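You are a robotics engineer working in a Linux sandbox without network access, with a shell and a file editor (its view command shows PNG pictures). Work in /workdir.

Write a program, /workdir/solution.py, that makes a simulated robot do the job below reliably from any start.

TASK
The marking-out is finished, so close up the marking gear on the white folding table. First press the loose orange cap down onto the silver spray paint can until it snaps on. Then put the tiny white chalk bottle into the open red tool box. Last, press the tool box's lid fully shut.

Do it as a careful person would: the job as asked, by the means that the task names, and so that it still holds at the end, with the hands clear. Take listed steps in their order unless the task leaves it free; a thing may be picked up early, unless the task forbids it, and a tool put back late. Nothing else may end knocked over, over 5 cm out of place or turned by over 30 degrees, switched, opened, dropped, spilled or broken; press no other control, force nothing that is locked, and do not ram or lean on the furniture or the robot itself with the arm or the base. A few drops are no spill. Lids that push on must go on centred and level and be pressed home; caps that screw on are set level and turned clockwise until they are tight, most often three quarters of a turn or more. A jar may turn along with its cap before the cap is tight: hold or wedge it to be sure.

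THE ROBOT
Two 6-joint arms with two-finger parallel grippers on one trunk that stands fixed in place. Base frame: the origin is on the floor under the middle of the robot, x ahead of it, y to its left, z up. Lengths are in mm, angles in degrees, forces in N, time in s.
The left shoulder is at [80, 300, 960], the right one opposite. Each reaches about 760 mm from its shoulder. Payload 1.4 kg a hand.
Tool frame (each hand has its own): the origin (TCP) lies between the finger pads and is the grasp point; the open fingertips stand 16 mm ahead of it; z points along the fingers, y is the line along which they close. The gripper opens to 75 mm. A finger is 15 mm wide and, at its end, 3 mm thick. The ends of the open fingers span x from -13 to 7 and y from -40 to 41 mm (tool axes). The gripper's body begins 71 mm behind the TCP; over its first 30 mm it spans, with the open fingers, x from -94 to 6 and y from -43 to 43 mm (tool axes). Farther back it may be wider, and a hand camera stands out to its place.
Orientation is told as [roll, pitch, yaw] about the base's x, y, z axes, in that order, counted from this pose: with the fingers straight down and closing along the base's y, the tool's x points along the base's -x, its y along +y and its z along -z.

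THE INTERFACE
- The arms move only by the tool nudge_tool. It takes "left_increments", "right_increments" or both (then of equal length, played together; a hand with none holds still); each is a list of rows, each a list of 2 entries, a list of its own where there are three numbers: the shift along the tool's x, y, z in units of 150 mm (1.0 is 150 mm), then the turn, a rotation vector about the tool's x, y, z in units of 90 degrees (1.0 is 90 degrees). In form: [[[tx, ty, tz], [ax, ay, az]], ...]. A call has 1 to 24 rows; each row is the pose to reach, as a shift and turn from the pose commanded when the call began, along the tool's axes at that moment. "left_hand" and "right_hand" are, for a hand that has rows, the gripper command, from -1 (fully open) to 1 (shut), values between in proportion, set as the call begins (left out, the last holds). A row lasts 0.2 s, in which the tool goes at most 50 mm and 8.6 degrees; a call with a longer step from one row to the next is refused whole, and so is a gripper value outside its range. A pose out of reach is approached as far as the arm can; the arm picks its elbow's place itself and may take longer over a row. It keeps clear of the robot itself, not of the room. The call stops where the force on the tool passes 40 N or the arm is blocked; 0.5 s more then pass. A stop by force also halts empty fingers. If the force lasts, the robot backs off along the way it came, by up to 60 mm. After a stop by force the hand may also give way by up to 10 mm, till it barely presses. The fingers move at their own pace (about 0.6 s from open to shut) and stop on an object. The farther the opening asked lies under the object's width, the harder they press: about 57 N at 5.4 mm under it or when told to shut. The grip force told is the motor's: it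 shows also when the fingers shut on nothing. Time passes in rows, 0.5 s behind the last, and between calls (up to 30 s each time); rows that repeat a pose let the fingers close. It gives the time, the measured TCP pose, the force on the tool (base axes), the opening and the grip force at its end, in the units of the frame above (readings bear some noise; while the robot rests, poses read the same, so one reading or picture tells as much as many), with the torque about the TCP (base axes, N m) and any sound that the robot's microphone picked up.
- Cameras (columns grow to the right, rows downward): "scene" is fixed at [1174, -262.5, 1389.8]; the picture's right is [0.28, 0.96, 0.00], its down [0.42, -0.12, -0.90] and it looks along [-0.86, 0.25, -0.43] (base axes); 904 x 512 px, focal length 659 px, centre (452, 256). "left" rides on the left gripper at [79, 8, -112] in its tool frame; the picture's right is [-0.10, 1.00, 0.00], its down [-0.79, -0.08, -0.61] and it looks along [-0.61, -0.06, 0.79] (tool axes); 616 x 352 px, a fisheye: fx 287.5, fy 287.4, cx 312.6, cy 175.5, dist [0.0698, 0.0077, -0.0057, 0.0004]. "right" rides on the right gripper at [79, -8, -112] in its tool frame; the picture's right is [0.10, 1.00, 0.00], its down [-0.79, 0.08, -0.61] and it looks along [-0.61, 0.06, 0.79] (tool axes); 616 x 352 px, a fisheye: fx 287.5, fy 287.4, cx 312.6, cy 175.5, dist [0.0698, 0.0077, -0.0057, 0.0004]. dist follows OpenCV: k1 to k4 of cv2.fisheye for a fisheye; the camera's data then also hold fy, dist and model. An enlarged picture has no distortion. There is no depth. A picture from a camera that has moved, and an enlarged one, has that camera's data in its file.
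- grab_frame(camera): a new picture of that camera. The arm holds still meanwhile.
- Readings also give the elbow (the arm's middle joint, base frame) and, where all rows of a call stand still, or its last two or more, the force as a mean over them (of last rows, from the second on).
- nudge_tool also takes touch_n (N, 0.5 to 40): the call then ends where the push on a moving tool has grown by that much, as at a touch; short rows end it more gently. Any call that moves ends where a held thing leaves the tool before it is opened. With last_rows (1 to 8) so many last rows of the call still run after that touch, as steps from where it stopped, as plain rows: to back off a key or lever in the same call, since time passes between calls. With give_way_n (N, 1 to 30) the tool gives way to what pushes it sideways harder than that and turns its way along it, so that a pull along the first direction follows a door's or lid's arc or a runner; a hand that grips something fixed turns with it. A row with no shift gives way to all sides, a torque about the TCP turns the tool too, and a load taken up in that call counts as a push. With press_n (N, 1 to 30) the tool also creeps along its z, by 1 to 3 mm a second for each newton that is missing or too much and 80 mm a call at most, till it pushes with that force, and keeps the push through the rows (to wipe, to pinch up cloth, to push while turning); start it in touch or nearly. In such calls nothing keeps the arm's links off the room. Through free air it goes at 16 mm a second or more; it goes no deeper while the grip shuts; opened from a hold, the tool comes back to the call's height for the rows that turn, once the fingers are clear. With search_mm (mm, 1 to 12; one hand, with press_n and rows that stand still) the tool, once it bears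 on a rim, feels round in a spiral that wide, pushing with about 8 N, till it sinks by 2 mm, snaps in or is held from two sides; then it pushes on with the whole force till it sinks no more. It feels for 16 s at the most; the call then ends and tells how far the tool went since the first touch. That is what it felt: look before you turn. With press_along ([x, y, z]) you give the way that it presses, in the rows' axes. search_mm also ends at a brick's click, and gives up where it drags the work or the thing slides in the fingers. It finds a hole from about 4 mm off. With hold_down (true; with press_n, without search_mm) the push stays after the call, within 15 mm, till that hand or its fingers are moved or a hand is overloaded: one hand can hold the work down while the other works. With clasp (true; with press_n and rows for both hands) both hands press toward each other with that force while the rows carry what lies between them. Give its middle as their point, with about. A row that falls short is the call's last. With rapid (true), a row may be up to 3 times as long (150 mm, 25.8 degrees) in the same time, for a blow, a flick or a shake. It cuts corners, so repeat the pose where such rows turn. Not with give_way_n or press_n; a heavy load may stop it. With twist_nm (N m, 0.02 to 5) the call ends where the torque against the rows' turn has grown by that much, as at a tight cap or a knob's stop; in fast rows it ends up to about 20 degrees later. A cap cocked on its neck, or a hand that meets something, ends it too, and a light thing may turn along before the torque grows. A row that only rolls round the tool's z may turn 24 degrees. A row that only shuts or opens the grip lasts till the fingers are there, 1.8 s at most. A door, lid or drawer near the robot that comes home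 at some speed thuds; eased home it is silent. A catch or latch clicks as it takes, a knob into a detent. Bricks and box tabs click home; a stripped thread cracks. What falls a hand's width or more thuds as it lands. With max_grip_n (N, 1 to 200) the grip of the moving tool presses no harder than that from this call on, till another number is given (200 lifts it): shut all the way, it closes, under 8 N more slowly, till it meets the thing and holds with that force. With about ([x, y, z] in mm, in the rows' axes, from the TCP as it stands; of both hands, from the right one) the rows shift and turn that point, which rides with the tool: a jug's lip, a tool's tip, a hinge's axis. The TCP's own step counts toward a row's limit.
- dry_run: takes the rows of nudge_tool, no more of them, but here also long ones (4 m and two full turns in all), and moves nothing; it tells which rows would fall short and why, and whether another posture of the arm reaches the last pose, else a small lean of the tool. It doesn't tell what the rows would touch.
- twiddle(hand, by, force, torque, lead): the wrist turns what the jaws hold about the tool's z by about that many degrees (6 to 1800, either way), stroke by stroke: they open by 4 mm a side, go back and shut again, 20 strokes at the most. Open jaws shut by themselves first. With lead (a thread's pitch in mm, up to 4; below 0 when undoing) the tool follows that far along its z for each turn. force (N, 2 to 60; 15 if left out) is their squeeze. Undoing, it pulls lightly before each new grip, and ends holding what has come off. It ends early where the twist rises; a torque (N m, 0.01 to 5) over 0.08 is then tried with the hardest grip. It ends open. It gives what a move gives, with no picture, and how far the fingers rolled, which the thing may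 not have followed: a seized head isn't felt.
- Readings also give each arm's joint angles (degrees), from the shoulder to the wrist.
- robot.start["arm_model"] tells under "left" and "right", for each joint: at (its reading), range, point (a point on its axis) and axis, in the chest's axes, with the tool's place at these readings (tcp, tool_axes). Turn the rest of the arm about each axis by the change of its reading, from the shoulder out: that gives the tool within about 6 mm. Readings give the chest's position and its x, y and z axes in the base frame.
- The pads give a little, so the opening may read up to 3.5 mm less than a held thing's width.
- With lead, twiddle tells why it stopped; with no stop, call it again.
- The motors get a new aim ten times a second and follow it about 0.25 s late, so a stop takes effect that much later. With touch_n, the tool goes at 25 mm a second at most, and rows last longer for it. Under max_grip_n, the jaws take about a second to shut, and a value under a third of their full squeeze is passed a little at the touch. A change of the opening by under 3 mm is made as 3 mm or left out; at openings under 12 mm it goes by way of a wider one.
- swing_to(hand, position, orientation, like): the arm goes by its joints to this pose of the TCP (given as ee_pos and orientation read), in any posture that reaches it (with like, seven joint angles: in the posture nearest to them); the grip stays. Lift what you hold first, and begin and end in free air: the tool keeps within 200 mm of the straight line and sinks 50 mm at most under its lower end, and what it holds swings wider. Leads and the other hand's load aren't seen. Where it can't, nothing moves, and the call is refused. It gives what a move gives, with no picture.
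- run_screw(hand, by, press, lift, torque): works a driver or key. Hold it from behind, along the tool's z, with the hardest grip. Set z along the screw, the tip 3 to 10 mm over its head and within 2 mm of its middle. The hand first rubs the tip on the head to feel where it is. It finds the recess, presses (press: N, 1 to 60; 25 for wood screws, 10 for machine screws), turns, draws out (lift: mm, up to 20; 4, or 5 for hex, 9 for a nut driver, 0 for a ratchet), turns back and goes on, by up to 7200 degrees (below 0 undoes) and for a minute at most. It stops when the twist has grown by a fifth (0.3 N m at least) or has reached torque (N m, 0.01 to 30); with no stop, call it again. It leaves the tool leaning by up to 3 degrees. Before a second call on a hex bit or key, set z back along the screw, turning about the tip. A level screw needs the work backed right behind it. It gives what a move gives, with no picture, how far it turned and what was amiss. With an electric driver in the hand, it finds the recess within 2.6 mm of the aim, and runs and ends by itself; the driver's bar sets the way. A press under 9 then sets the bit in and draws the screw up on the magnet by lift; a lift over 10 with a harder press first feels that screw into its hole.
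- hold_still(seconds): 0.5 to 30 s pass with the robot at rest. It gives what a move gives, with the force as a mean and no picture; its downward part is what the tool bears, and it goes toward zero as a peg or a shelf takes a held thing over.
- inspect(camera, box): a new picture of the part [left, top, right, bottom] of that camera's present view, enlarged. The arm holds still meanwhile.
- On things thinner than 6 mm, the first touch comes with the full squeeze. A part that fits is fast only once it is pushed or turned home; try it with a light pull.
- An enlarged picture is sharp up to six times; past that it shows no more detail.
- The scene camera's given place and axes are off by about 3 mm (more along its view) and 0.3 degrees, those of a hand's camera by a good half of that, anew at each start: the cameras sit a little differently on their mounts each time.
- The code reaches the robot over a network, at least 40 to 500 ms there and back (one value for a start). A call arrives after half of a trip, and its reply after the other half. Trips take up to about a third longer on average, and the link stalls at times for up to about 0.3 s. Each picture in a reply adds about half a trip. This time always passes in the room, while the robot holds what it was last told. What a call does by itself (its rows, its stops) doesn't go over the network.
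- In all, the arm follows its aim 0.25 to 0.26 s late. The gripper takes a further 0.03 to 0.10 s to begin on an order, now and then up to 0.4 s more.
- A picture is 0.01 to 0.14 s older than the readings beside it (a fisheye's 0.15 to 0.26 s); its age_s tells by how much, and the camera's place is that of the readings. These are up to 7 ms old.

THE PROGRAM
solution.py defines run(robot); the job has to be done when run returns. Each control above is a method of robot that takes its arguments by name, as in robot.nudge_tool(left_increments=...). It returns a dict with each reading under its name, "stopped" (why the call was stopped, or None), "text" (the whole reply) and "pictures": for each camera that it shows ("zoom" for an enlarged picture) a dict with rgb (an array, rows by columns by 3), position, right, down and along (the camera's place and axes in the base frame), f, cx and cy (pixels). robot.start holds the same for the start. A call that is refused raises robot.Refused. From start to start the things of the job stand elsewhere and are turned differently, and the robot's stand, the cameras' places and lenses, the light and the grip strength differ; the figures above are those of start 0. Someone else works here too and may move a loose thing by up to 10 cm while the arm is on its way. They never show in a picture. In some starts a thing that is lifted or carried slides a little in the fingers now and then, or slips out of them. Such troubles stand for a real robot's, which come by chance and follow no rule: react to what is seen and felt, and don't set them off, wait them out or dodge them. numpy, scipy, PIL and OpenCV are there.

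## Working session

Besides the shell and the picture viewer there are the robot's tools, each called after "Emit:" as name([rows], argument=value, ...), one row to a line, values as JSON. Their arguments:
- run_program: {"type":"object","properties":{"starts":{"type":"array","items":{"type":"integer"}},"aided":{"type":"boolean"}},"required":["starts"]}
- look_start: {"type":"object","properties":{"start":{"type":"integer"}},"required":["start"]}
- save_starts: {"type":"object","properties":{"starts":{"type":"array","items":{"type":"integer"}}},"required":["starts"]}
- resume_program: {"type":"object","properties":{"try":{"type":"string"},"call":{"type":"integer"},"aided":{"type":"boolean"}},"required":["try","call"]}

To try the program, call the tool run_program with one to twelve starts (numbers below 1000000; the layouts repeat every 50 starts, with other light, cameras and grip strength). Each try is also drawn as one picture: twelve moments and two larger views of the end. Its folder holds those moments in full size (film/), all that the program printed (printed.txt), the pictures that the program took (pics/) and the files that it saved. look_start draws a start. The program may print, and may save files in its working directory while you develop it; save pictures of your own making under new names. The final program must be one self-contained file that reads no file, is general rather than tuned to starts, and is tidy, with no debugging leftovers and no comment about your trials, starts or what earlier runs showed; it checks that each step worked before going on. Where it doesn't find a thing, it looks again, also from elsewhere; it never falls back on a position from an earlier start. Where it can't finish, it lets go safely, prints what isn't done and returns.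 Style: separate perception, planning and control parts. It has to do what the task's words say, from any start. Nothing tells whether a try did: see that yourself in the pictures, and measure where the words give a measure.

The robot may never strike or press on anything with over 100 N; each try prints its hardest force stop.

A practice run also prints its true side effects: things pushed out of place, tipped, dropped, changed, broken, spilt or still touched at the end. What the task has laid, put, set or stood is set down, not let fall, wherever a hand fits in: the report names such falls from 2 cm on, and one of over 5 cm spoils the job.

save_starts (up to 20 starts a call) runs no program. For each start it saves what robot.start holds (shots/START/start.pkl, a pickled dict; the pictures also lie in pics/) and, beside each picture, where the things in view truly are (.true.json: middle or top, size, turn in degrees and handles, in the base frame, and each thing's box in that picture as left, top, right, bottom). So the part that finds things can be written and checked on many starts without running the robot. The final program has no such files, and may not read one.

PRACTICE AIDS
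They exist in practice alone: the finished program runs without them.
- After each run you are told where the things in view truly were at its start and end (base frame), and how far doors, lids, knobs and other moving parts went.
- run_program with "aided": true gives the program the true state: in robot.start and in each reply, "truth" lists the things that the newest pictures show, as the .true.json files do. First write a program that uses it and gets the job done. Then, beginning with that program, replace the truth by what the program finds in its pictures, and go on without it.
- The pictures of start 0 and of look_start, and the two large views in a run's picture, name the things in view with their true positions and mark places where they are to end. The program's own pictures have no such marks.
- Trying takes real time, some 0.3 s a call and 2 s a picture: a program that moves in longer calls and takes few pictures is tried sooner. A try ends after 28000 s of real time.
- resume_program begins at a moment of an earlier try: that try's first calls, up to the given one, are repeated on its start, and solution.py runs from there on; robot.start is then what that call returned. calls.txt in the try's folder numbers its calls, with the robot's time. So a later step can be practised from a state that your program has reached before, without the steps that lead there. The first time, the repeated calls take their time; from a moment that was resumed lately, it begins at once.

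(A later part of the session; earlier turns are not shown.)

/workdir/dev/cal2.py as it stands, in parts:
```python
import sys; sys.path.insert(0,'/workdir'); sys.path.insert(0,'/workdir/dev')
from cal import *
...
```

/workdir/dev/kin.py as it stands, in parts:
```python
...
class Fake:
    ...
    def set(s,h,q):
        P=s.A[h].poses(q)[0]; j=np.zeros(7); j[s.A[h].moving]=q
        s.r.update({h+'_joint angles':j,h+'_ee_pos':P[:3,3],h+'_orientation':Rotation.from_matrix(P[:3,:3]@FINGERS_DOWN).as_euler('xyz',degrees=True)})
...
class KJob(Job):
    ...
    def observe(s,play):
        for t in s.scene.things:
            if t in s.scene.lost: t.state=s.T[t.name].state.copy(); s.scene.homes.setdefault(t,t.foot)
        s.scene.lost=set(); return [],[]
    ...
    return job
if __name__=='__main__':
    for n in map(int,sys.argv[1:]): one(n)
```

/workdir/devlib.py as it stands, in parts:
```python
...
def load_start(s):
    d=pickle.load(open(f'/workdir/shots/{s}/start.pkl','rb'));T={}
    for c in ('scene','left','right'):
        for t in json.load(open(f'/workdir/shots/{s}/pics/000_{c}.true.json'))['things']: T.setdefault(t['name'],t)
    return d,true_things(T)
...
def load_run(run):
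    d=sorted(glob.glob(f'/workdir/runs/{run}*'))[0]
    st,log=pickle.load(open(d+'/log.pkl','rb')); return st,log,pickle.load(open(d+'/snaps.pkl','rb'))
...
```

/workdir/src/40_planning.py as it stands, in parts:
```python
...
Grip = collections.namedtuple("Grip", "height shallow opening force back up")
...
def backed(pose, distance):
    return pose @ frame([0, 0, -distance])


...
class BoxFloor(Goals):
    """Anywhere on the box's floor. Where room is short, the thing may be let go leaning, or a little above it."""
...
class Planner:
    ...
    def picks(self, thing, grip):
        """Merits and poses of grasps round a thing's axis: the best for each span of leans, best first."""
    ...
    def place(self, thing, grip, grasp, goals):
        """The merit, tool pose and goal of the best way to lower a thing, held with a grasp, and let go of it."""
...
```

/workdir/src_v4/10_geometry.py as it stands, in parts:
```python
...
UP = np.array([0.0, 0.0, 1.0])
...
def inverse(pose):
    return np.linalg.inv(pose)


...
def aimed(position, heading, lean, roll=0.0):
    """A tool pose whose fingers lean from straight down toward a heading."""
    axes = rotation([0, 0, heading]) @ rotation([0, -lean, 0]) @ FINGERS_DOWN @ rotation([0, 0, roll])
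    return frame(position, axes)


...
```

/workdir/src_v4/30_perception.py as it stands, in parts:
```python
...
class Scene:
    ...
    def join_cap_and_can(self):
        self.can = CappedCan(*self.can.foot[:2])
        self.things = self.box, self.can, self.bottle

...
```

Emit:
run_program(starts=[9,2,17,18,19], aided=true)

```text
start 9: the program ran to its end; ended at 281 s after 192 calls; force stops 0; side effects: none; picture: runs/027_start9/film.png
truly, at the start (base frame, mm): marking paint can middle [443.0, 15.0, 842.0], turned -1.0 degrees; chalk bottle middle [397.0, -60.0, 777.0], turned -163.0 degrees; tool box middle [666.0, -36.0, 801.0], turned 83.0 degrees; tool box lid middle [492.0, -16.0, 957.0], turned to 105.0 degrees (shut 0.0, open 105.0); delivery note middle [520.0, 340.0, 740.0], its own corners [[446.0, 181.0, 740.0], [652.0, 225.0, 740.0], [594.0, 499.0, 740.0], [388.0, 455.0, 740.0]], 100% lying open; marking paint cap middle [360.0, 100.0, 768.0], turned 0.0 degrees; white screw carton middle [572.0, -515.0, 875.0], turned -4.0 degrees; travel mug lid middle [700.0, 465.0, 938.0], turned 0.0 degrees; travel mug middle [700.0, 465.0, 833.0], turned 0.0 degrees
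truly, at the end (base frame, mm): marking paint can middle [407.0, 9.0, 842.0], turned -15.0 degrees; chalk bottle middle [391.0, -58.0, 777.0], turned -170.0 degrees; tool box middle [668.0, -35.0, 801.0], turned 84.0 degrees; tool box lid middle [495.0, -18.0, 957.0], turned to 105.0 degrees (shut 0.0, open 105.0); marking paint cap middle [407.0, 9.0, 933.0], turned 46.0 degrees; delivery note middle [520.0, 340.0, 740.0], its own corners [[446.0, 181.0, 740.0], [652.0, 225.0, 740.0], [594.0, 499.0, 740.0], [388.0, 455.0, 740.0]], 100% lying open; white screw carton middle [572.0, -515.0, 875.0], turned -4.0 degrees
truly, parts that move: tool box lid turns from 0 (shut) to 105 (open) degrees: 105 at the start, 103.6 to 105 on the way, 105 at the end
stow_bottle: the right hand has no free way
stow_bottle: there is no way to set the bottle down
stow_bottle: there is no way to set the bottle down
stow_bottle: there is no way to set the bottle down
stow_bottle: there is no way to set the bottle down
stow_bottle: there is no way to set the bottle down
Stopped: it went wrong too often. Not done: put the chalk bottle into the tool box; press the lid shut.

start 2: the program ran to its end; ended at 458 s after 264 calls; force stops 0; side effects: chalk bottle was let fall 3 cm into its place; picture: runs/027_start2/film.png
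truly, at the start (base frame, mm): marking paint can middle [345.0, 56.0, 842.0], turned -84.0 degrees; chalk bottle middle [392.0, -140.0, 777.0], turned -44.0 degrees; tool box middle [568.0, -98.0, 801.0], turned 91.0 degrees; tool box lid middle [393.0, -101.0, 957.0], turned to 105.0 degrees (shut 0.0, open 105.0); delivery note middle [420.0, 290.0, 740.0], its own corners [[346.0, 131.0, 740.0], [552.0, 175.0, 740.0], [494.0, 449.0, 740.0], [288.0, 405.0, 740.0]], 100% lying open; travel mug lid middle [600.0, 415.0, 938.0], turned 0.0 degrees; travel mug middle [600.0, 415.0, 833.0], turned 0.0 degrees; marking paint cap middle [260.0, 50.0, 768.0], turned 0.0 degrees; screw box middle [530.0, -510.0, 775.0], turned -4.0 degrees; screw box middle [412.0, -510.0, 775.0], turned -4.0 degrees; site radio volume dial middle [814.0, -267.0, 838.0], turned to 0.0 degrees (shut 0.0, open 120.0); white screw carton middle [472.0, -565.0, 875.0], turned -4.0 degrees; site radio middle [850.0, -197.0, 782.0], turned 0.0 degrees; folding plan table middle [578.0, 617.0, 370.0], turned 0.0 degrees; mobile phone middle [830.0, -20.0, 744.0], turned 75.0 degrees; site radio tuning dial middle [886.0, -267.0, 838.0], turned to 0.0 degrees (shut 0.0, open 180.0)
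truly, at the end (base frame, mm): marking paint can middle [312.0, 65.0, 842.0], turned -69.0 degrees; tool box middle [588.0, -93.0, 801.0], turned 94.0 degrees; tool box lid middle [589.0, -93.0, 907.0], turned to -0.0 degrees (shut 0.0, open 105.0); marking paint cap middle [312.0, 65.0, 933.0], turned -151.0 degrees; delivery note middle [420.0, 290.0, 740.0], its own corners [[346.0, 131.0, 740.0], [552.0, 175.0, 740.0], [494.0, 449.0, 740.0], [288.0, 405.0, 740.0]], 100% lying open; travel mug lid middle [600.0, 415.0, 938.0], turned 0.0 degrees; screw box middle [412.0, -510.0, 775.0], turned -4.0 degrees; white screw carton middle [472.0, -565.0, 875.0], turned -4.0 degrees; travel mug middle [600.0, 415.0, 833.0], turned 0.0 degrees; screw box middle [530.0, -510.0, 775.0], turned -4.0 degrees; screw box middle [412.0, -630.0, 775.0], turned -4.0 degrees
truly, parts that move: tool box lid turns from 0 (shut) to 105 (open) degrees: 105 at the start, -0 to 105 on the way, -0 at the end; site radio volume dial turns from 0 (shut) to 120 (open) degrees: 0 at the start, 0 to 0 on the way, 0 at the end; site radio tuning dial turns from 0 (shut) to 180 (open) degrees: 0 at the start, 0 to 0 on the way, 0 at the end; orange carton back flap turns from 0 (shut) to 200 (open) degrees: 118 at the start, 118 to 118 on the way, 118 at the end

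start 17: the program ran to its end; ended at 337 s after 176 calls; force stops 0; side effects: none; picture: runs/027_start17/film.png
truly, at the start (base frame, mm): marking paint can middle [295.0, 149.0, 842.0], turned -83.0 degrees; chalk bottle middle [422.0, -202.0, 777.0], turned -117.0 degrees; tool box middle [597.0, -96.0, 801.0], turned -85.0 degrees; tool box lid middle [771.0, -82.0, 957.0], turned to 105.0 degrees (shut 0.0, open 105.0); delivery note middle [470.0, 290.0, 740.0], its own corners [[396.0, 131.0, 740.0], [602.0, 175.0, 740.0], [544.0, 449.0, 740.0], [338.0, 405.0, 740.0]], 100% lying open; screw box middle [462.0, -510.0, 775.0], turned -4.0 degrees; travel mug lid middle [650.0, 415.0, 938.0], turned 0.0 degrees; travel mug middle [650.0, 415.0, 833.0], turned 0.0 degrees; marking paint cap middle [310.0, 50.0, 768.0], turned 0.0 degrees; white screw carton middle [522.0, -565.0, 875.0], turned -4.0 degrees; screw box middle [580.0, -510.0, 775.0], turned -4.0 degrees; screw box middle [462.0, -630.0, 775.0], turned -4.0 degrees; screw box middle [580.0, -630.0, 775.0], turned -4.0 degrees; folding plan table middle [628.0, 617.0, 370.0], turned 0.0 degrees
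truly, at the end (base frame, mm): marking paint can middle [295.0, 149.0, 842.0], turned -84.0 degrees; tool box middle [597.0, -96.0, 801.0], turned -85.0 degrees; tool box lid middle [596.0, -96.0, 907.0], turned to -0.0 degrees (shut 0.0, open 105.0); marking paint cap middle [295.0, 149.0, 933.0], turned -16.0 degrees; delivery note middle [470.0, 290.0, 740.0], its own corners [[396.0, 131.0, 740.0], [602.0, 175.0, 740.0], [544.0, 449.0, 740.0], [338.0, 405.0, 740.0]], 100% lying open; screw box middle [462.0, -510.0, 775.0], turned -4.0 degrees; white screw carton middle [522.0, -565.0, 875.0], turned -4.0 degrees; travel mug lid middle [650.0, 415.0, 938.0], turned 0.0 degrees
truly, parts that move: tool box lid turns from 0 (shut) to 105 (open) degrees: 105 at the start, -0 to 105 on the way, -0 at the end; site radio tuning dial turns from 0 (shut) to 180 (open) degrees: 0 at the start, 0 to 0 on the way, 0 at the end; orange carton back flap turns from 0 (shut) to 200 (open) degrees: 118 at the start, 118 to 118 on the way, 118 at the end; site radio volume dial turns from 0 (shut) to 120 (open) degrees: 0 at the start, 0 to 0 on the way, 0 at the end
stow_bottle: the right hand was stopped: stopped in row 6 (right hand): the held thing left the tool; the commanded pose is now the measured one

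start 18: the program ran to its end; ended at 224 s after 149 calls; force stops 0; side effects: none; picture: runs/027_start18/film.png
truly, at the start (base frame, mm): marking paint can middle [434.0, -40.0, 842.0], turned -11.0 degrees; chalk bottle middle [378.0, -168.0, 777.0], turned 117.0 degrees; tool box middle [605.0, -105.0, 801.0], turned -85.0 degrees; tool box lid middle [779.0, -91.0, 957.0], turned to 105.0 degrees (shut 0.0, open 105.0); delivery note middle [470.0, 290.0, 740.0], its own corners [[396.0, 131.0, 740.0], [602.0, 175.0, 740.0], [544.0, 449.0, 740.0], [338.0, 405.0, 740.0]], 100% lying open; travel mug lid middle [650.0, 415.0, 938.0], turned 0.0 degrees; travel mug middle [650.0, 415.0, 833.0], turned 0.0 degrees; marking paint cap middle [310.0, 50.0, 768.0], turned 0.0 degrees; white screw carton middle [522.0, -565.0, 875.0], turned -4.0 degrees; folding plan table middle [628.0, 617.0, 370.0], turned 0.0 degrees
truly, at the end (base frame, mm): marking paint can middle [434.0, -40.0, 842.0], turned -11.0 degrees; tool box middle [590.0, -110.0, 801.0], turned -90.0 degrees; tool box lid middle [589.0, -110.0, 907.0], turned to -0.0 degrees (shut 0.0, open 105.0); marking paint cap middle [434.0, -40.0, 933.0], turned -15.0 degrees; delivery note middle [470.0, 290.0, 740.0], its own corners [[396.0, 131.0, 740.0], [602.0, 175.0, 740.0], [544.0, 449.0, 740.0], [338.0, 405.0, 740.0]], 100% lying open; travel mug lid middle [650.0, 415.0, 938.0], turned 0.0 degrees; white screw carton middle [522.0, -565.0, 875.0], turned -4.0 degrees
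truly, parts that move: tool box lid turns from 0 (shut) to 105 (open) degrees: 105 at the start, -0 to 105 on the way, -0 at the end; site radio volume dial turns from 0 (shut) to 120 (open) degrees: 0 at the start, 0 to 0 on the way, 0 at the end; site radio tuning dial turns from 0 (shut) to 180 (open) degrees: 0 at the start, 0 to 0 on the way, 0 at the end; orange carton back flap turns from 0 (shut) to 200 (open) degrees: 118 at the start, 118 to 118 on the way, 118 at the end; orange carton right flap turns from 0 (shut) to 200 (open) degrees: 128.1 at the start, 128.1 to 128.1 on the way, 128.1 at the end

start 19: the program ran to its end; ended at 384 s after 211 calls; force stops 0; side effects: none; picture: runs/027_start19/film.png
truly, at the start (base frame, mm): marking paint can middle [417.0, 187.0, 842.0], turned -100.0 degrees; chalk bottle middle [251.0, -51.0, 777.0], turned 22.0 degrees; tool box middle [580.0, 10.0, 801.0], turned -90.0 degrees; tool box lid middle [755.0, 10.0, 957.0], turned to 105.0 degrees (shut 0.0, open 105.0); delivery note middle [470.0, 390.0, 740.0], its own corners [[396.0, 231.0, 740.0], [602.0, 275.0, 740.0], [544.0, 549.0, 740.0], [338.0, 505.0, 740.0]], 100% lying open; marking paint cap middle [310.0, 150.0, 768.0], turned 0.0 degrees; white screw carton middle [522.0, -465.0, 875.0], turned -4.0 degrees; travel mug lid middle [650.0, 515.0, 938.0], turned 0.0 degrees; travel mug middle [650.0, 515.0, 833.0], turned 0.0 degrees
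truly, at the end (base frame, mm): marking paint can middle [417.0, 187.0, 842.0], turned -100.0 degrees; tool box middle [578.0, 10.0, 801.0], turned -91.0 degrees; tool box lid middle [577.0, 10.0, 907.0], turned to -0.0 degrees (shut 0.0, open 105.0); marking paint cap middle [417.0, 187.0, 933.0], turned 62.0 degrees; white screw carton middle [522.0, -465.0, 875.0], turned -4.0 degrees; delivery note middle [470.0, 390.0, 740.0], its own corners [[396.0, 231.0, 740.0], [602.0, 275.0, 740.0], [544.0, 549.0, 740.0], [338.0, 505.0, 740.0]], 100% lying open; travel mug lid middle [650.0, 515.0, 938.0], turned 0.0 degrees
truly, parts that move: tool box lid turns from 0 (shut) to 105 (open) degrees: 105 at the start, -0 to 105 on the way, -0 at the end; site radio volume dial turns from 0 (shut) to 120 (open) degrees: 0 at the start, 0 to 0 on the way, 0 at the end; orange carton back flap turns from 0 (shut) to 200 (open) degrees: 118 at the start, 118 to 118 on the way, 118 at the end; site radio tuning dial turns from 0 (shut) to 180 (open) degrees: 0 at the start, 0 to 0 on the way, 0 at the end
stow_bottle: the left hand was stopped: stopped in row 11 (left hand): the held thing left the tool; the commanded pose is now the measured one
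```

```bash
cd /workdir && cat dev/s.sh; for r in 027_start17 027_start19; do echo == $r; grep -nE "plan|place|EVENT|grip|found|joint" runs/$r/debug.txt | cut -c1-210 | sed -n 1,70p; done
```

```text
#!/bin/sh
# s.sh RUN a b regex
awk -v a=$2 -v b=$3 '{n=substr($1,2)+0; if(n>=a&&n<=b) print}' /workdir/runs/$1/debug.txt | grep -E "${4:-.}" | sed 's/  */ /g; s/\[ /[/g' | cut -c1-${5:-190}
== 027_start17
1:[0 8s] found tool box [599.7 -89.7 364.3 105. ] err [2.7 6.3 0. ] 0.84(0.9) 0.65(0.4) 0.75(0.4) 2/0.1! 5/2.6! 4/2.4!
3:[8 14s] found cap [312.   49.8 740.    0.    0. ] err [ 2.  -0.2  0. ] 1.08(1.0) 0.99(0.9) 1.05(1.0)
4:[8 24s] found can [296.4 150.9 740.    0.    0. ] err [1.4 1.9 0.5] 0.35(0.8) 0.53(1.0) 0.48(1.0)
5:[8 36s] found bottle [ 421.4 -200.3  740.     0.     0. ] err [-0.6  1.7  0.5] 0.64(0.5) 0.40(1.0) 0.45(1.0)
6:[8 38s] plan left [28.5] Grip(height=38, shallow=0, opening=75.0, force=40, back=60, up=0) [310.4  52.8 778. ] z[0.13, -0.11, -0.98]
7:[8 39s] plan right [31.6] Grip(height=38, shallow=0, opening=75.0, force=40, back=60, up=0) [310.4  52.8 778. ] z[0.24, 0.66, -0.71]
8:[10 39s] grip right_hand -1.0 74.9 0.1 [267.9, -139.7, 1011.1]
17:[23 42s] grip right_hand 1.0 65.9 33.7 [311.9, 51.1, 774.0]
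22:[27 45s] joint cap [309.3  48.6 756.5  -2.9   1.9] err [ 1.3  3.  -2.5] 0.00(0.0) 0.69(0.3) 0.95(0.7)
24:[27 45s] place 31.3 [[  1.    0.3   0.  295.9]
32:[32 47s] joint cap [294.  152.8 962.1   0.3  -0.3] err [2.9 1.7 1.1] 0.00(0.0) 0.85(0.8) 0.98(0.7)
38:[38 49s] joint cap [294.2 152.2 932.7   0.2   0.3] err [2.3 2.1 0.7] 0.00(0.0) 0.89(0.8) 0.98(0.8)
44:[44 51s] joint cap [295.8 152.1 913.   -0.2  -0.2] err [1.6 3.2 1. ] 0.00(0.0) 0.87(0.8) 0.99(0.8)
50:[50 51s] EVENT snap None
52:[52 51s] grip right_hand -1.0 74.9 0.1 [299.7, 147.3, 939.4]
56:[56 54s] plan left [22.7] Grip(height=42, shallow=0, opening=55, force=15, back=44, up=0) [ 423.2 -201.5  782. ] z[0.29, -0.5, -0.82]
57:[56 55s] plan right [28.4] Grip(height=42, shallow=0, opening=55, force=15, back=44, up=0) [ 423.2 -201.5  782. ] z[-0.02, 0.26, -0.97]
58:[57 55s] grip right_hand -0.47 55.0 0.0 [275.7, 112.3, 976.8]
65:[71 58s] grip right_hand 1.0 33.0 11.0 [423.1, -202.7, 778.6]
69:[75 60s] joint bottle [ 420.2 -202.7  756.9    1.     1. ] err [ 1.8 -0.3  0.4] 0.00(0.0) 0.29(0.8) 0.49(0.8)
70:[75 60s] place 27.5 [[   0.     1.     0.   560.3]
74:[76 61s] EVENT None stopped in row 6 (right hand): the held thing left the tool; the commanded pose is now the measured one
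79:[87 90s] found bottle [ 436.7 -202.1  757.     8.8  -91. ] err [-0.6 -0.7 -0.9] 0.34(1.0) 0.32(1.0) 0.58(1.0)
80:[87 92s] plan left [8.2] Grip(height=36, shallow=9, opening=55, force=15, back=44, up=0) [ 394.1 -205.8  761.7] z[0.78, 0.02, -0.62]
81:[87 93s] plan right [22.2] Grip(height=36, shallow=9, opening=55, force=15, back=44, up=0) [ 397.9 -205.9  764.5] z[0.36, 0.04, -0.93]
82:[89 93s] grip right_hand -0.47 54.7 0.0 [341.0, -319.1, 1007.2]
89:[104 96s] grip right_hand 1.0 33.0 12.0 [398.5, -207.1, 759.9]
93:[108 98s] joint bottle [ 430.3 -203.7  768.3   10.4  -95.4] err [-0.7  0.3  2.4] 0.00(0.0) 0.21(1.0) 0.58(0.7)
94:[108 99s] place 20.0 [[  -0.2   -0.8   -0.5  630.5]
101:[113 101s] joint bottle [ 632.7 -178.1  789.2   59.   -39.2] err [ 1.1 -1.6  0.5] 0.62(0.4) 0.21(0.2) 0.67(0.7)
105:[121 103s] joint bottle [ 629.2 -180.   780.8   66.1  -38.7] err [ 1.7 -2.4 -1.5] 0.54(0.4) 0.47(0.2) 0.65(0.7)
109:[128 106s] joint bottle [ 629.5 -180.4  776.8   65.9  -39.1] err [ 1.9 -2.8 -1.6] 0.37(0.4) 0.00(0.0) 0.67(0.7)
110:[130 106s] grip right_hand -0.47 54.7 0.0 [604.2, -205.2, 792.9]
114:[134 109s] plan left [27.4] [ 731.2  112.3 1018.5] z[0.97, 0.08, -0.24][572.2  99.9 986.6] z[1.0, 0.08, -0.05][434.1  85.5 870.1] z[0.83, 0.38, -0.42]
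115:[134 110s] plan right [31.3] [ 761.8 -280.5 1018.5] z[0.97, 0.08, -0.24][ 602.8 -292.9  986.6] z[1.0, 0.08, -0.05][ 466.6 -303.5  868.5] z[0.96, 0.07, -0.26]
116:[135 110s] grip right_hand -0.07 39.7 0.0 [585.0, -200.4, 823.9]
119:[143 112s] grip right_hand 1.0 4.5 57.0 [755.2, -283.9, 1008.3]
123:[149 114s] grip right_hand 0.33 25.0 0.2 [598.4, -295.6, 960.4]
124:[150 114s] EVENT click None
128:[155 117s] plan left [34.5] [513.  -39.3 936.6] z[0.54, -0.45, -0.71]
129:[155 117s] plan right [36.7] [ 527.1 -163.9  938. ] z[0.39, 0.16, -0.91]
130:[156 117s] grip right_hand 1.0 0.0 0.8 [457.0, -302.8, 992.9]
== 027_start19
1:[0 8s] found tool box [578.6  14.  360.  105. ] err [-1.4  4.   0. ] 0.74(0.9) 0.45(0.4) 0.77(0.4) 5/0.2! 20/5.2! 5/3.4!
3:[9 15s] found cap [303.6 149.2 740.    0.    0. ] err [-6.4 -0.8  0. ] 0.32(0.6) 1.03(1.0) 1.06(1.0)
4:[9 26s] found can [412.  186.7 740.    0.    0. ] err [-5.  -0.3  0.5] 0.52(0.7) 0.49(0.8) 0.52(0.5)
5:[9 38s] found bottle [247.6 -53.5 740.    0.    0. ] err [-3.4 -2.5  0.5] 0.56(0.8) 0.49(1.0) 0.65(0.4)
6:[9 40s] plan left [32.8] Grip(height=38, shallow=0, opening=75.0, force=40, back=60, up=0) [305.8 147.7 778. ] z[0.14, -0.4, -0.91]
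7:[9 42s] plan right [27.2] Grip(height=38, shallow=0, opening=75.0, force=40, back=60, up=0) [305.8 147.7 778. ] z[0.0, 0.77, -0.64]
8:[11 42s] grip left_hand -1.0 75.0 0.1 [215.5, 230.4, 1004.1]
17:[24 46s] grip left_hand 1.0 66.2 35.9 [310.6, 138.2, 782.5]
22:[28 48s] joint cap [300.2 149.2 761.2  -0.9   1. ] err [-4.3 -1.4  0.2] 1.07(0.1) 0.88(0.7) 0.92(0.8)
24:[28 48s] place 32.9 [[  0.5  -0.9   0.  411.9]
32:[32 50s] joint cap [408.6 180.9 959.6   0.2   2.9] err [-4.  -0.2  1.5] 0.96(0.9) 0.62(0.7) 0.93(0.9)
38:[37 53s] joint cap [411.9 186.7 932.   -0.3  -1.1] err [-4.6 -0.2  1. ] 0.93(0.9) 0.59(0.7) 0.91(0.9)
44:[42 55s] joint cap [412.1 186.8 913.2  -0.1  -0.7] err [-4.2 -0.1  1.2] 0.91(0.9) 0.60(0.7) 0.92(0.8)
59:[60 57s] joint cap [414.3 188.2 932.7   0.   -4. ] err [-4.6 -0.9  1.6] 0.94(0.9) 0.62(0.7) 0.94(0.8)
65:[64 60s] joint cap [411.5 185.8 933.8   0.3  -0.5] err [-4.7 -0.3  0.8] 0.92(0.9) 0.60(0.7) 0.92(0.9)
71:[69 62s] joint cap [412.  186.7 913.5  -0.2  -0.4] err [-5.2 -0.2  1.5] 0.92(0.9) 0.76(0.7) 0.95(0.8)
77:[76 62s] EVENT snap None
79:[78 62s] grip left_hand -1.0 75.0 0.1 [419.2, 183.1, 945.8]
83:[82 66s] plan left [29.6] Grip(height=42, shallow=0, opening=55, force=15, back=44, up=0) [245.  -54.8 782. ] z[-0.0, -0.77, -0.64]
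84:[82 69s] plan right [26.4] Grip(height=42, shallow=0, opening=55, force=15, back=44, up=0) [245.  -54.8 782. ] z[0.0, 0.42, -0.91]
85:[83 69s] grip left_hand -0.47 55.0 0.0 [399.6, 187.4, 996.1]
92:[95 73s] grip left_hand 1.0 32.9 9.4 [244.4, -71.7, 795.0]
96:[99 76s] joint bottle [239.1 -50.5 755.7  -1.    1.3] err [-6.  -2.9  0.1] 0.32(0.6) 0.47(0.8) 0.43(0.6)
97:[99 76s] place 28.8 [[  1.   -0.3   0.  578.7]
101:[100 76s] EVENT None stopped in row 11 (left hand): the held thing left the tool; the commanded pose is now the measured one
106:[110 115s] found bottle [ 384.3 -172.2  757.   -49.    75.3] err [-4.2 -2.8  0.1] 0.00(0.0) 0.41(1.0) 0.62(1.0)
107:[110 116s] plan left [-200.0] Grip(height=36, shallow=9, opening=55, force=15, back=44, up=0) None
108:[110 117s] plan right [22.5] Grip(height=36, shallow=9, opening=55, force=15, back=44, up=0) [ 409.2 -155.2  763.9] z[0.58, 0.29, -0.76]
109:[113 117s] grip right_hand -0.47 55.0 0.0 [212.9, -141.9, 999.5]
119:[137 122s] grip right_hand 1.0 33.1 11.3 [421.1, -151.4, 751.6]
123:[141 125s] joint bottle [ 375.9 -178.2  774.9  -49.2   87. ] err [-3.9 -6.  -4.6] 0.00(0.0) 0.09(0.9) 0.63(0.8)
124:[141 125s] place 22.7 [[  0.5  -0.8   0.2 566.7]
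131:[146 128s] joint bottle [568.2  34.6 789.7 -78.2   7.9] err [-5.1  1.2  8.1] 0.00(0.0) 0.00(0.0) 0.53(0.7)
135:[152 131s] joint bottle [563.9  31.4 780.1 -85.1  14.1] err [-3.   1.3  6.6] 0.00(0.0) 0.00(0.0) 0.62(0.8)
139:[160 133s] joint bottle [559.6  29.9 767.9 -86.3  13.9] err [-3.5  2.8  6.7] 0.00(0.0) 0.00(0.0) 0.60(0.7)
140:[162 133s] grip right_hand -0.47 55.0 0.1 [580.9, 63.9, 767.8]
144:[166 135s] plan left [-254.6] [ 719.   208.3 1018.5] z[0.87, 0.02, -0.5][559.5 205.1 986.6] z[1.0, 0.02, -0.05][423.  202.4 868.5] z[0.97, 0.02, -0.26]
145:[166 136s] plan right [27.8] [ 726.7 -185.7 1018.5] z[0.97, 0.02, -0.24][ 567.2 -188.8  986.6] z[1.0, 0.02, -0.05][ 431.1 -188.8  868.5] z[0.91, -0.31, -0.26]
146:[167 136s] grip right_hand -0.07 39.8 0.1 [570.4, 31.0, 788.9]
149:[177 138s] grip right_hand 1.0 5.3 5.8 [742.0, -187.1, 1003.4]
153:[183 140s] grip right_hand 0.33 24.6 0.1 [581.7, -192.0, 967.0]
154:[184 140s] EVENT click None
158:[189 143s] plan left [35.0] [499.1  70.5 938. ] z[0.36, -0.23, -0.91]
159:[189 143s] plan right [36.1] [496.3 -52.5 937.5] z[0.48, 0.31, -0.82]
160:[190 143s] grip right_hand 1.0 0.0 40.5 [442.7, -196.7, 995.8]
```

```bash
cd /workdir && grep -nE "plan|place|EVENT|grip|joint" runs/027_start9/debug.txt | cut -c1-210 | tail -32
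```

```text
81:[83 63s] joint cap [414.3  -1.9 912.4  -0.    0.3] err [  7.5 -11.9   1.4] 0.83(0.7) 0.72(0.7) 0.95(0.4)
87:[91 64s] EVENT snap None
89:[93 64s] grip left_hand -1.0 75.0 0.1 [413.7, 8.5, 941.0]
93:[97 68s] plan left [-200.0] Grip(height=42, shallow=0, opening=55, force=15, back=44, up=0) None
94:[97 70s] plan right [-200.0] Grip(height=42, shallow=0, opening=55, force=15, back=44, up=0) None
95:[97 74s] plan left [-200.0] Grip(height=67, shallow=3, opening=44, force=15, back=0, up=25.0) None
96:[97 77s] plan right [2.8] Grip(height=67, shallow=3, opening=44, force=15, back=0, up=25.0) [403.4 -73.8 808.9] z[0.2, 0.74, -0.64]
97:[100 77s] grip right_hand -0.17 44.0 0.0 [264.0, -311.8, 1053.9]
104:[115 81s] grip right_hand 1.0 21.8 9.9 [400.8, -65.2, 805.5]
108:[119 83s] joint bottle [392.4 -75.7 748.9   1.3   2. ] err [  6.7 -12.6  -0.6] 0.38(0.5) 0.30(1.0) 0.61(0.9)
109:[119 84s] place -0.2 [[   1.     0.1    0.1  607.4]
116:[122 111s] joint bottle [392.1 -75.  749.8   1.3   2.1] err [  5.5 -10.8  -0.7] 0.37(0.5) 0.31(1.0) 0.61(0.9)
120:[128 114s] joint bottle [ 239.9 -241.6  940.9  -12.8   27.7] err [  2.2 -11.6   1.2] 0.28(0.2) 0.44(0.5) 0.62(0.8)
121:[128 114s] place -234.3 [[   0.9   -0.5    0.   679.8]
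128:[131 117s] joint bottle [ 239.4 -242.   940.9  -12.8   27.7] err [  1.7 -12.1   1.2] 0.31(0.1) 0.49(0.5) 0.63(0.9)
132:[136 120s] joint bottle [ 239.  -242.2  940.7  -12.6   27.7] err [  1.3 -12.3   1. ] 0.18(0.2) 0.47(0.4) 0.63(0.8)
133:[136 120s] place -233.2 [[   0.9   -0.4   -0.   691.5]
140:[139 122s] joint bottle [ 239.2 -242.5  940.6  -12.7   27.6] err [  1.4 -12.5   0.9] 0.18(0.2) 0.47(0.4) 0.63(0.8)
144:[145 125s] joint bottle [ 239.4 -242.5  940.6  -12.7   27.8] err [  1.7 -12.6   0.9] 0.18(0.2) 0.48(0.4) 0.63(0.8)
145:[145 125s] place -232.9 [[   0.9   -0.4    0.1  669.8]
152:[148 127s] joint bottle [ 239.4 -242.7  940.8  -12.7   27.7] err [  1.7 -12.8   1.2] 0.19(0.2) 0.48(0.4) 0.62(0.8)
156:[153 131s] joint bottle [ 239.6 -242.8  941.   -12.6   27.6] err [  1.8 -12.9   1.3] 0.15(0.2) 0.45(0.4) 0.63(0.9)
157:[153 131s] place -234.0 [[   0.9   -0.4    0.   680.6]
164:[156 133s] joint bottle [ 239.7 -243.1  941.3  -12.7   27.6] err [  2.  -13.2   1.7] 0.20(0.2) 0.46(0.4) 0.62(0.8)
168:[161 136s] joint bottle [ 239.9 -243.7  941.5  -12.7   27.7] err [  1.2 -12.8   1.8] 0.18(0.2) 0.45(0.4) 0.64(0.9)
169:[161 136s] place -233.1 [[   0.9   -0.4    0.   688.5]
176:[164 138s] joint bottle [ 239.9 -243.9  941.6  -12.6   27.5] err [  1.1 -13.    2. ] 0.29(0.1) 0.42(0.4) 0.62(0.9)
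177:[164 138s] place 30.0 [[  0.7  -0.7   0.  403.6]
184:[170 141s] joint bottle [407.2 -72.1 768.1   1.5  -1.1] err [  5.5 -10.1  -1.4] 0.51(0.3) 0.30(0.6) 0.66(0.9)
188:[177 144s] joint bottle [398.4 -69.6 751.2  -0.3   0.1] err [  5.4 -10.4  -0.3] 0.45(0.4) 0.24(0.7) 0.68(0.9)
192:[184 147s] joint bottle [397.  -66.  746.1   0.3   0.1] err [  5.1 -10.2  -0.4] 0.45(0.4) 0.20(0.7) 0.68(0.9)
193:[186 147s] grip right_hand -0.17 44.0 0.0 [392.7, -63.5, 806.0]
```

```bash
cd /workdir && grep -n "Grip(" src_v3/40_planning.py; python - <<'EOF'
import sys; sys.path.insert(0,'/workdir')
from devlib import *
for run,a,b,side in (('027_start17',70,78,'right'),('027_start19',94,102,'left')):
    st,log,sn=load_run(run)
    for i in range(a,b):
        n,args,r=log[i]
        t=[x for x in r.get('truth',[]) or [] if x['name']=='chalk bottle']
        print(i+1,n,r.get('clock'),r.get(side+'_ee_pos'),r.get(side+'_grip_width'),r.get(side+'_finger_force'),r.get(side+'_ft_force'),r.get('heard'),t[0]['centre'] if t else '', args.get(side+'_increments',[''])[0])
    print(log[a+5][2]['text'][:300])
EOF
```

```text
451:        return Grip(36, 9, 55, 15) if thing.on_its_side else Grip(42, 0, 55, 15)
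452:    return Grip(38, 0, FULL_OPENING, 40) if isinstance(thing, Cap) else Grip(135, 0, FULL_OPENING, 40)
71 nudge_tool 141.7 [423.1, -202.7, 778.6] 33.0 11.0 [-2.2, -0.5, 0.1] None [424.0, -202.0, 778.0] 1
72 nudge_tool 143.3 [417.9, -203.9, 796.0] 33.0 11.2 [-0.4, 1.0, -3.0] None [419.0, -203.0, 794.0] 4
73 inspect None None None None None None [419.0, -203.0, 794.0] 
74 grab_frame None None None None None None [419.0, -203.0, 794.0] 
75 grab_frame None None None None None None [419.0, -203.0, 794.0] 
76 nudge_tool 150.5 [452.8, -197.9, 938.2] 0.0 0.0 [-0.2, -0.2, 0.4] None [400.0, -205.0, 757.0] 23
77 inspect None None None None None None [400.0, -205.0, 757.0] 
78 grab_frame None None None None None None [400.0, -205.0, 757.0] 
clock: 150.5
left_ee_pos: [263.8, 320.1, 1065.2]
left_orientation: [2.7, -32.7, -17.7]
left_ft_force: [0.7, 0.2, -0.8]
left_ft_torque: [0.0, 0.02, 0.0]
left_grip_width: 74.9
left_finger_force: 0.0
left_joint angles: [-10.7, -30.4, 0.0, 109.6, 70.2, 77.6, -24.2]
left_elbow: [-50.9, 279.0, 1188.0]
rig
95 nudge_tool 171.7 [244.4, -71.7, 795.0] 32.9 9.4 [-1.0, 1.6, 1.2] None [250.0, -51.0, 778.0] 1
96 nudge_tool 173.3 [242.3, -66.4, 810.2] 32.9 9.1 [-0.7, 0.1, -5.4] None [246.0, -46.0, 793.0] 4
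97 inspect None None None None None None [246.0, -46.0, 793.0] 
98 grab_frame None None None None None None [246.0, -47.0, 793.0] 
99 grab_frame None None None None None None [246.0, -47.0, 793.0] 
100 nudge_tool 181.1 [432.7, -115.5, 932.7] 13.1 0.2 [-1.2, -0.7, -1.1] None [420.0, -149.0, 757.0] 23
101 inspect None None None None None None [420.0, -149.0, 757.0] 
102 grab_frame None None None None None None [420.0, -149.0, 757.0] 
clock: 181.1
left_ee_pos: [432.7, -115.5, 932.7]
left_orientation: [13.2, -51.1, -104.5]
left_ft_force: [-1.2, -0.7, -1.1]
left_ft_torque: [0.0, -0.01, 0.06]
left_grip_width: 13.1
left_finger_force: 0.2
left_joint angles: [40.8, 37.0, 0.0, 77.5, 24.0, 54.7, -43.6]
left_elbow: [195.0, 182.9, 1171.0]
```

```bash
cd /workdir && cat > dev/rev.py <<'EOF'
import sys; sys.path.insert(0,'/workdir'); sys.path.insert(0,'/workdir/dev')
from kin import *
def mk(n,change=None):
    st,T=load_start(n); rb=Fake(st); job=KJob(rb); rb.job=job; job.T=T; job.times=[]; job.jitter=False; job.jit=set()
    if change: change(T)
    job.observe(1); return job
if __name__=='__main__':
  for n in map(int,sys.argv[1:]):
    job=mk(n); sc=job.scene; sc.join_cap_and_can(); sc.can.state[:2]=[407,9] if n==9 else [312,65]
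    b=sc.bottle
    for g in [Grip(42,0,55,15,44,0),Grip(67,3,44,15,0,25),Grip(46,4,46,15,0,25)]:
      for hand,pl in job.planners.items():
        out=[]
        for lean in range(-75,91,15):
            pose=b.pose@backed(aimed(g.height*UP,0,lean),g.shallow)
            m,p,goal=pl.place(b,g,inverse(pose)@b.pose,BoxFloor(sc.box,b))
            out.append(f"{lean}:{m:.0f}"+(f"(z{goal[2,3]-745:.0f},t{np.degrees(np.arccos(min(goal[2,2],1))):.0f})" if m>-200 else ''))
        print(n,g.height,hand.side,*out,flush=True)
        print('   picks',[(round(m),round(np.degrees(np.arccos(-p[2,2]))*np.sign(p[2,0]+1e-9))) for m,p in pl.picks(b,g) if m>-200])
EOF
OMP_NUM_THREADS=1 python dev/rev.py 9 2
```

```text
9 42 left -75:-252 -60:-246 -45:-247 -30:-249 -15:-249 0:-253 15:-254 30:-252 45:-243 60:-243 75:-245 90:-257
   picks [(6, 30), (4, 35), (0, 20)]
9 42 right -75:-259 -60:-257 -45:-253 -30:-251 -15:-249 0:-248 15:-239 30:-235 45:-230 60:-233 75:-236 90:-246
   picks [(30, -50), (29, -45), (23, -60)]
9 67 left -75:-252 -60:-249 -45:-248 -30:-249 -15:-246 0:-248 15:-240 30:-258 45:-255 60:-238 75:-239 90:-244
   picks [(17, -60), (14, -55), (12, -70), (8, 35), (8, 30)]
9 67 right -75:-253 -60:-251 -45:-249 -30:-250 -15:-248 0:-244 15:-236 30:1(z28,t15) 45:9(z22,t5) 60:6(z17,t13) 75:-237 90:-241
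   picks [(30, -50), (30, -60), (28, -45), (23, -70)]
9 46 left -75:-250 -60:-246 -45:-248 -30:-250 -15:-249 0:-250 15:-258 30:-252 45:-242 60:-243 75:-244 90:-255
   picks [(17, -60), (15, -55), (9, 35), (8, 30), (3, 20)]
9 46 right -75:-256 -60:-252 -45:-252 -30:-251 -15:-248 0:-246 15:-238 30:-233 45:-230 60:-2(z25,t12) 75:-239 90:-246
   picks [(31, -50), (29, -45), (27, -60)]
2 42 left -75:-252 -60:-250 -45:-251 -30:-241 -15:-240 0:-241 15:10(z10,t22) 30:2(z21,t14) 45:14(z14,t10) 60:-232 75:-234 90:-246
   picks [(13, -60)]
2 42 right -75:-262 -60:-261 -45:-249 -30:-245 -15:-241 0:-230 15:-228 30:-224 45:-228 60:-235 75:-255 90:-259
   picks [(11, -60)]
2 67 left -75:-249 -60:-250 -45:-240 -30:-239 -15:-237 0:-234 15:19(z13,t20) 30:20(z12,t10) 45:21(z12,t7) 60:19(z22,t13) 75:14(z12,t1) 90:-236
   picks [(15, -70)]
2 67 right -75:-262 -60:-250 -45:-240 -30:3(z14,t9) -15:11(z21,t26) 0:19(z16,t20) 15:21(z13,t18) 30:20(z0,t0) 45:20(z19,t8) 60:16(z22,t25) 75:-246 90:-249
   picks [(10, -70)]
2 46 left -75:-251 -60:-250 -45:-250 -30:-239 -15:-240 0:-241 15:13(z15,t22) 30:15(z14,t9) 45:18(z9,t5) 60:12(z8,t17) 75:6(z25,t6) 90:-245
   picks [(15, -65)]
2 46 right -75:-253 -60:-261 -45:-245 -30:-241 -15:-239 0:-230 15:14(z16,t11) 30:16(z7,t4) 45:14(z18,t13) 60:10(z25,t29) 75:-243 90:-258
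   picks [(13, -65)]
```

```bash
cd /workdir && grep -nE "plan|place|EVENT|grip|joint bottle" runs/027_start2/debug.txt | cut -c1-210 | tail -32; python - <<'EOF'
import sys; sys.path.insert(0,'/workdir')
from devlib import *
for run in ('027_start2','026_start2'):
    st,log,sn=load_run(run); last=None
    for i,(n,args,r) in enumerate(log):
        t=[x for x in r.get('truth',[]) or [] if x['name']=='chalk bottle']
        if t and t[0]['centre']!=last and t[0]['centre'][0]>480: last=t[0]['centre']; print(run,i+1,n,last,{k:v for k,v in t[0].items() if k not in('name','centre','box')},r.get('heard'))
EOF
```

```text
59:[54 57s] grip right_hand -1.0 75.1 0.1 [258.7, -316.9, 1071.7]
73:[73 73s] grip right_hand 1.0 65.8 40.6 [342.5, 56.4, 878.9]
78:[77 75s] place 25.3 [[  1.   -0.3   0.  312.6]
94:[100 80s] grip right_hand -1.0 75.1 0.0 [309.2, 64.2, 879.9]
99:[104 84s] plan left [28.5] Grip(height=38, shallow=0, opening=75.0, force=40, back=60, up=0) [264.8 154.3 778. ] z[-0.0, -0.77, -0.64]
100:[104 86s] plan right [-200.0] Grip(height=38, shallow=0, opening=75.0, force=40, back=60, up=0) None
101:[107 86s] grip left_hand -1.0 75.1 0.1 [257.1, 323.7, 1063.3]
110:[121 90s] grip left_hand 1.0 65.5 40.7 [261.4, 154.2, 780.2]
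117:[125 93s] place 28.7 [[  0.   -1.    0.  313. ]
151:[158 104s] EVENT snap None
153:[160 104s] grip left_hand -1.0 75.1 0.1 [308.9, 59.1, 942.2]
157:[164 107s] plan left [3.9] Grip(height=42, shallow=0, opening=55, force=15, back=44, up=0) [ 391.1 -142.   782. ] z[0.86, -0.08, -0.5]
158:[164 108s] plan right [-200.0] Grip(height=42, shallow=0, opening=55, force=15, back=44, up=0) None
159:[164 109s] plan left [11.5] Grip(height=67, shallow=3, opening=44, force=15, back=0, up=25.0) [ 388.5 -140.9  808. ] z[0.85, -0.4, -0.34]
160:[164 110s] plan right [6.8] Grip(height=67, shallow=3, opening=44, force=15, back=0, up=25.0) [ 388.4 -141.3  808. ] z[0.91, -0.24, -0.34]
161:[165 110s] grip left_hand -0.17 44.1 0.1 [262.4, 59.9, 974.4]
171:[185 119s] grip left_hand 1.0 24.1 12.4 [381.5, -141.8, 812.9]
175:[189 121s] joint bottle [ 363.1 -123.9  741.2   -0.5   -1.9] err [-2.2 -2.5 -0.3] 0.09(0.4) 0.54(0.8) 0.41(1.0)
176:[189 122s] place 19.9 [[  0.6   0.8   0.1 562.7]
183:[195 136s] joint bottle [588.8  24.2 828.5  14.3  -1. ] err [4.2 3.9 0.8] 0.00(0.0) 0.59(0.8) 0.00(0.0)
193:[214 142s] grip left_hand -0.17 44.1 0.2 [563.2, 17.6, 833.3]
197:[218 143s] plan left [-769.9] [ 421.1   96.1 1018.5] z[-0.86, -0.1, -0.5][580.7  96.5 986.6] z[-0.99, -0.12, -0.05][717.1 100.2 868.5] z[-0.97, -0.01, -0.26]
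198:[218 144s] plan right [-818.8] [ 426.6 -297.9 1018.5] z[-0.86, 0.08, -0.5][ 586.1 -293.9  986.6] z[-0.99, 0.09, -0.05][ 722.6 -293.8  868.5] z[-0.97, -0.01, -0.26]
199:[218 144s] plan left [15.4] [ 362.2 -139.1  948. ] z[0.94, -0.33, -0.0][ 561.1 -136.3  947.5] z[0.68, -0.33, -0.66][ 534.  -123.   973.7] z[0.68, -0.33, -0.66]
200:[218 144s] plan right [25.3] [ 362.3 -141.8  950.7] z[0.94, 0.01, -0.34][ 562.9 -139.   949.3] z[0.45, 0.01, -0.89][ 544.8 -139.2  985. ] z[0.45, 0.01, -0.89]
201:[221 144s] grip right_hand -0.2 44.9 0.0 [264.1, -326.5, 1068.8]
204:[230 146s] grip right_hand 1.0 20.9 10.9 [362.4, -141.2, 949.6]
208:[237 148s] EVENT click None
209:[237 148s] grip right_hand -0.2 44.7 0.1 [582.1, -133.1, 944.5]
213:[242 150s] plan left [31.8] [569.5  47.3 936.6] z[0.58, -0.4, -0.71]
214:[242 151s] plan right [31.8] [ 625.8 -225.9  936.6] z[0.67, 0.23, -0.71]
215:[245 151s] grip left_hand 1.0 0.0 33.8 [258.3, 327.5, 1067.2]
027_start2 190 nudge_tool [549.0, -53.0, 1322.0] {'size': [34.0, 34.0, 75.0], 'yaw': -67.0, 'tilt': 46, 'foot_top_z': [1279.0, 1366.0]} None
027_start2 191 nudge_tool [582.0, 12.0, 865.0] {'size': [34.0, 34.0, 75.0], 'yaw': -97.0, 'tilt': 18, 'foot_top_z': [823.0, 906.0]} None
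027_start2 192 nudge_tool [584.0, 11.0, 864.0] {'size': [34.0, 34.0, 75.0], 'yaw': -97.0, 'tilt': 18, 'foot_top_z': [823.0, 906.0]} None
027_start2 196 nudge_tool [563.0, 24.0, 824.0] {'size': [34.0, 34.0, 75.0], 'yaw': -102.0, 'tilt': 20, 'foot_top_z': [781.0, 867.0]} None
027_start2 200 nudge_tool [560.0, 27.0, 809.0] {'size': [34.0, 34.0, 75.0], 'yaw': -102.0, 'tilt': 22, 'foot_top_z': [766.0, 853.0]} None
027_start2 201 nudge_tool [562.0, 27.0, 809.0] {'size': [34.0, 34.0, 75.0], 'yaw': -102.0, 'tilt': 22, 'foot_top_z': [766.0, 853.0]} None
027_start2 205 nudge_tool [565.0, 26.0, 805.0] {'size': [34.0, 34.0, 75.0], 'yaw': -102.0, 'tilt': 22, 'foot_top_z': [761.0, 848.0]} None
027_start2 206 nudge_tool [566.0, 26.0, 804.0] {'size': [34.0, 34.0, 75.0], 'yaw': -102.0, 'tilt': 21, 'foot_top_z': [760.0, 847.0]} None
027_start2 207 nudge_tool [564.0, 27.0, 799.0] {'size': [34.0, 34.0, 75.0], 'yaw': -102.0, 'tilt': 22, 'foot_top_z': [756.0, 843.0]} None
027_start2 208 nudge_tool [564.0, 27.0, 798.0] {'size': [34.0, 34.0, 75.0], 'yaw': -102.0, 'tilt': 22, 'foot_top_z': [755.0, 841.0]} None
027_start2 209 nudge_tool [567.0, 25.0, 799.0] {'size': [34.0, 34.0, 75.0], 'yaw': -102.0, 'tilt': 21, 'foot_top_z': [755.0, 842.0]} None
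027_start2 213 nudge_tool [564.0, 27.0, 792.0] {'size': [34.0, 34.0, 75.0], 'yaw': -102.0, 'tilt': 22, 'foot_top_z': [748.0, 835.0]} None
027_start2 214 nudge_tool [576.0, -7.0, 761.0] {'size': [34.0, 34.0, 75.0], 'yaw': -162.0, 'tilt': 90, 'foot_top_z': [737.0, 784.0]} None
027_start2 231 nudge_tool [585.0, -4.0, 761.0] {'size': [34.0, 34.0, 75.0], 'yaw': -160.0, 'tilt': 90, 'foot_top_z': [737.0, 784.0]} None
027_start2 235 nudge_tool [597.0, 0.0, 761.0] {'size': [34.0, 34.0, 75.0], 'yaw': -158.0, 'tilt': 90, 'foot_top_z': [737.0, 784.0]} None
027_start2 236 nudge_tool [594.0, -1.0, 761.0] {'size': [34.0, 34.0, 75.0], 'yaw': -159.0, 'tilt': 90, 'foot_top_z': [737.0, 784.0]} None
027_start2 237 nudge_tool [592.0, -1.0, 761.0] {'size': [34.0, 34.0, 75.0], 'yaw': -159.0, 'tilt': 90, 'foot_top_z': [737.0, 784.0]} click
027_start2 257 nudge_tool [593.0, -1.0, 761.0] {'size': [34.0, 34.0, 75.0], 'yaw': -159.0, 'tilt': 90, 'foot_top_z': [737.0, 784.0]} None
026_start2 202 nudge_tool [570.0, -79.0, 1169.0] {'size': [34.0, 34.0, 75.0], 'yaw': -73.0, 'tilt': 38, 'foot_top_z': [1127.0, 1211.0]} None
026_start2 203 nudge_tool [567.0, 27.0, 823.0] {'size': [34.0, 34.0, 75.0], 'yaw': -83.0, 'tilt': 22, 'foot_top_z': [782.0, 864.0]} None
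026_start2 204 nudge_tool [568.0, 26.0, 821.0] {'size': [34.0, 34.0, 75.0], 'yaw': -83.0, 'tilt': 22, 'foot_top_z': [780.0, 863.0]} None
026_start2 208 nudge_tool [565.0, 24.0, 811.0] {'size': [34.0, 34.0, 75.0], 'yaw': -84.0, 'tilt': 22, 'foot_top_z': [769.0, 852.0]} None
026_start2 209 nudge_tool [565.0, 22.0, 805.0] {'size': [34.0, 34.0, 75.0], 'yaw': -84.0, 'tilt': 22, 'foot_top_z': [763.0, 846.0]} None
026_start2 213 nudge_tool [565.0, 22.0, 803.0] {'size': [34.0, 34.0, 75.0], 'yaw': -84.0, 'tilt': 22, 'foot_top_z': [762.0, 845.0]} None
026_start2 215 nudge_tool [566.0, 20.0, 802.0] {'size': [34.0, 34.0, 75.0], 'yaw': -85.0, 'tilt': 21, 'foot_top_z': [761.0, 844.0]} None
026_start2 219 nudge_tool [564.0, 20.0, 796.0] {'size': [34.0, 34.0, 75.0], 'yaw': -85.0, 'tilt': 22, 'foot_top_z': [754.0, 837.0]} None
026_start2 220 nudge_tool [567.0, -16.0, 761.0] {'size': [34.0, 34.0, 75.0], 'yaw': 57.0, 'tilt': 90, 'foot_top_z': [744.0, 778.0]} None
026_start2 236 nudge_tool [574.0, -15.0, 761.0] {'size': [34.0, 34.0, 75.0], 'yaw': 63.0, 'tilt': 90, 'foot_top_z': [744.0, 778.0]} None
026_start2 240 nudge_tool [577.0, -14.0, 761.0] {'size': [34.0, 34.0, 75.0], 'yaw': 158.0, 'tilt': 90, 'foot_top_z': [743.0, 778.0]} None
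026_start2 241 nudge_tool [576.0, -14.0, 761.0] {'size': [34.0, 34.0, 75.0], 'yaw': 166.0, 'tilt': 90, 'foot_top_z': [743.0, 778.0]} None
```

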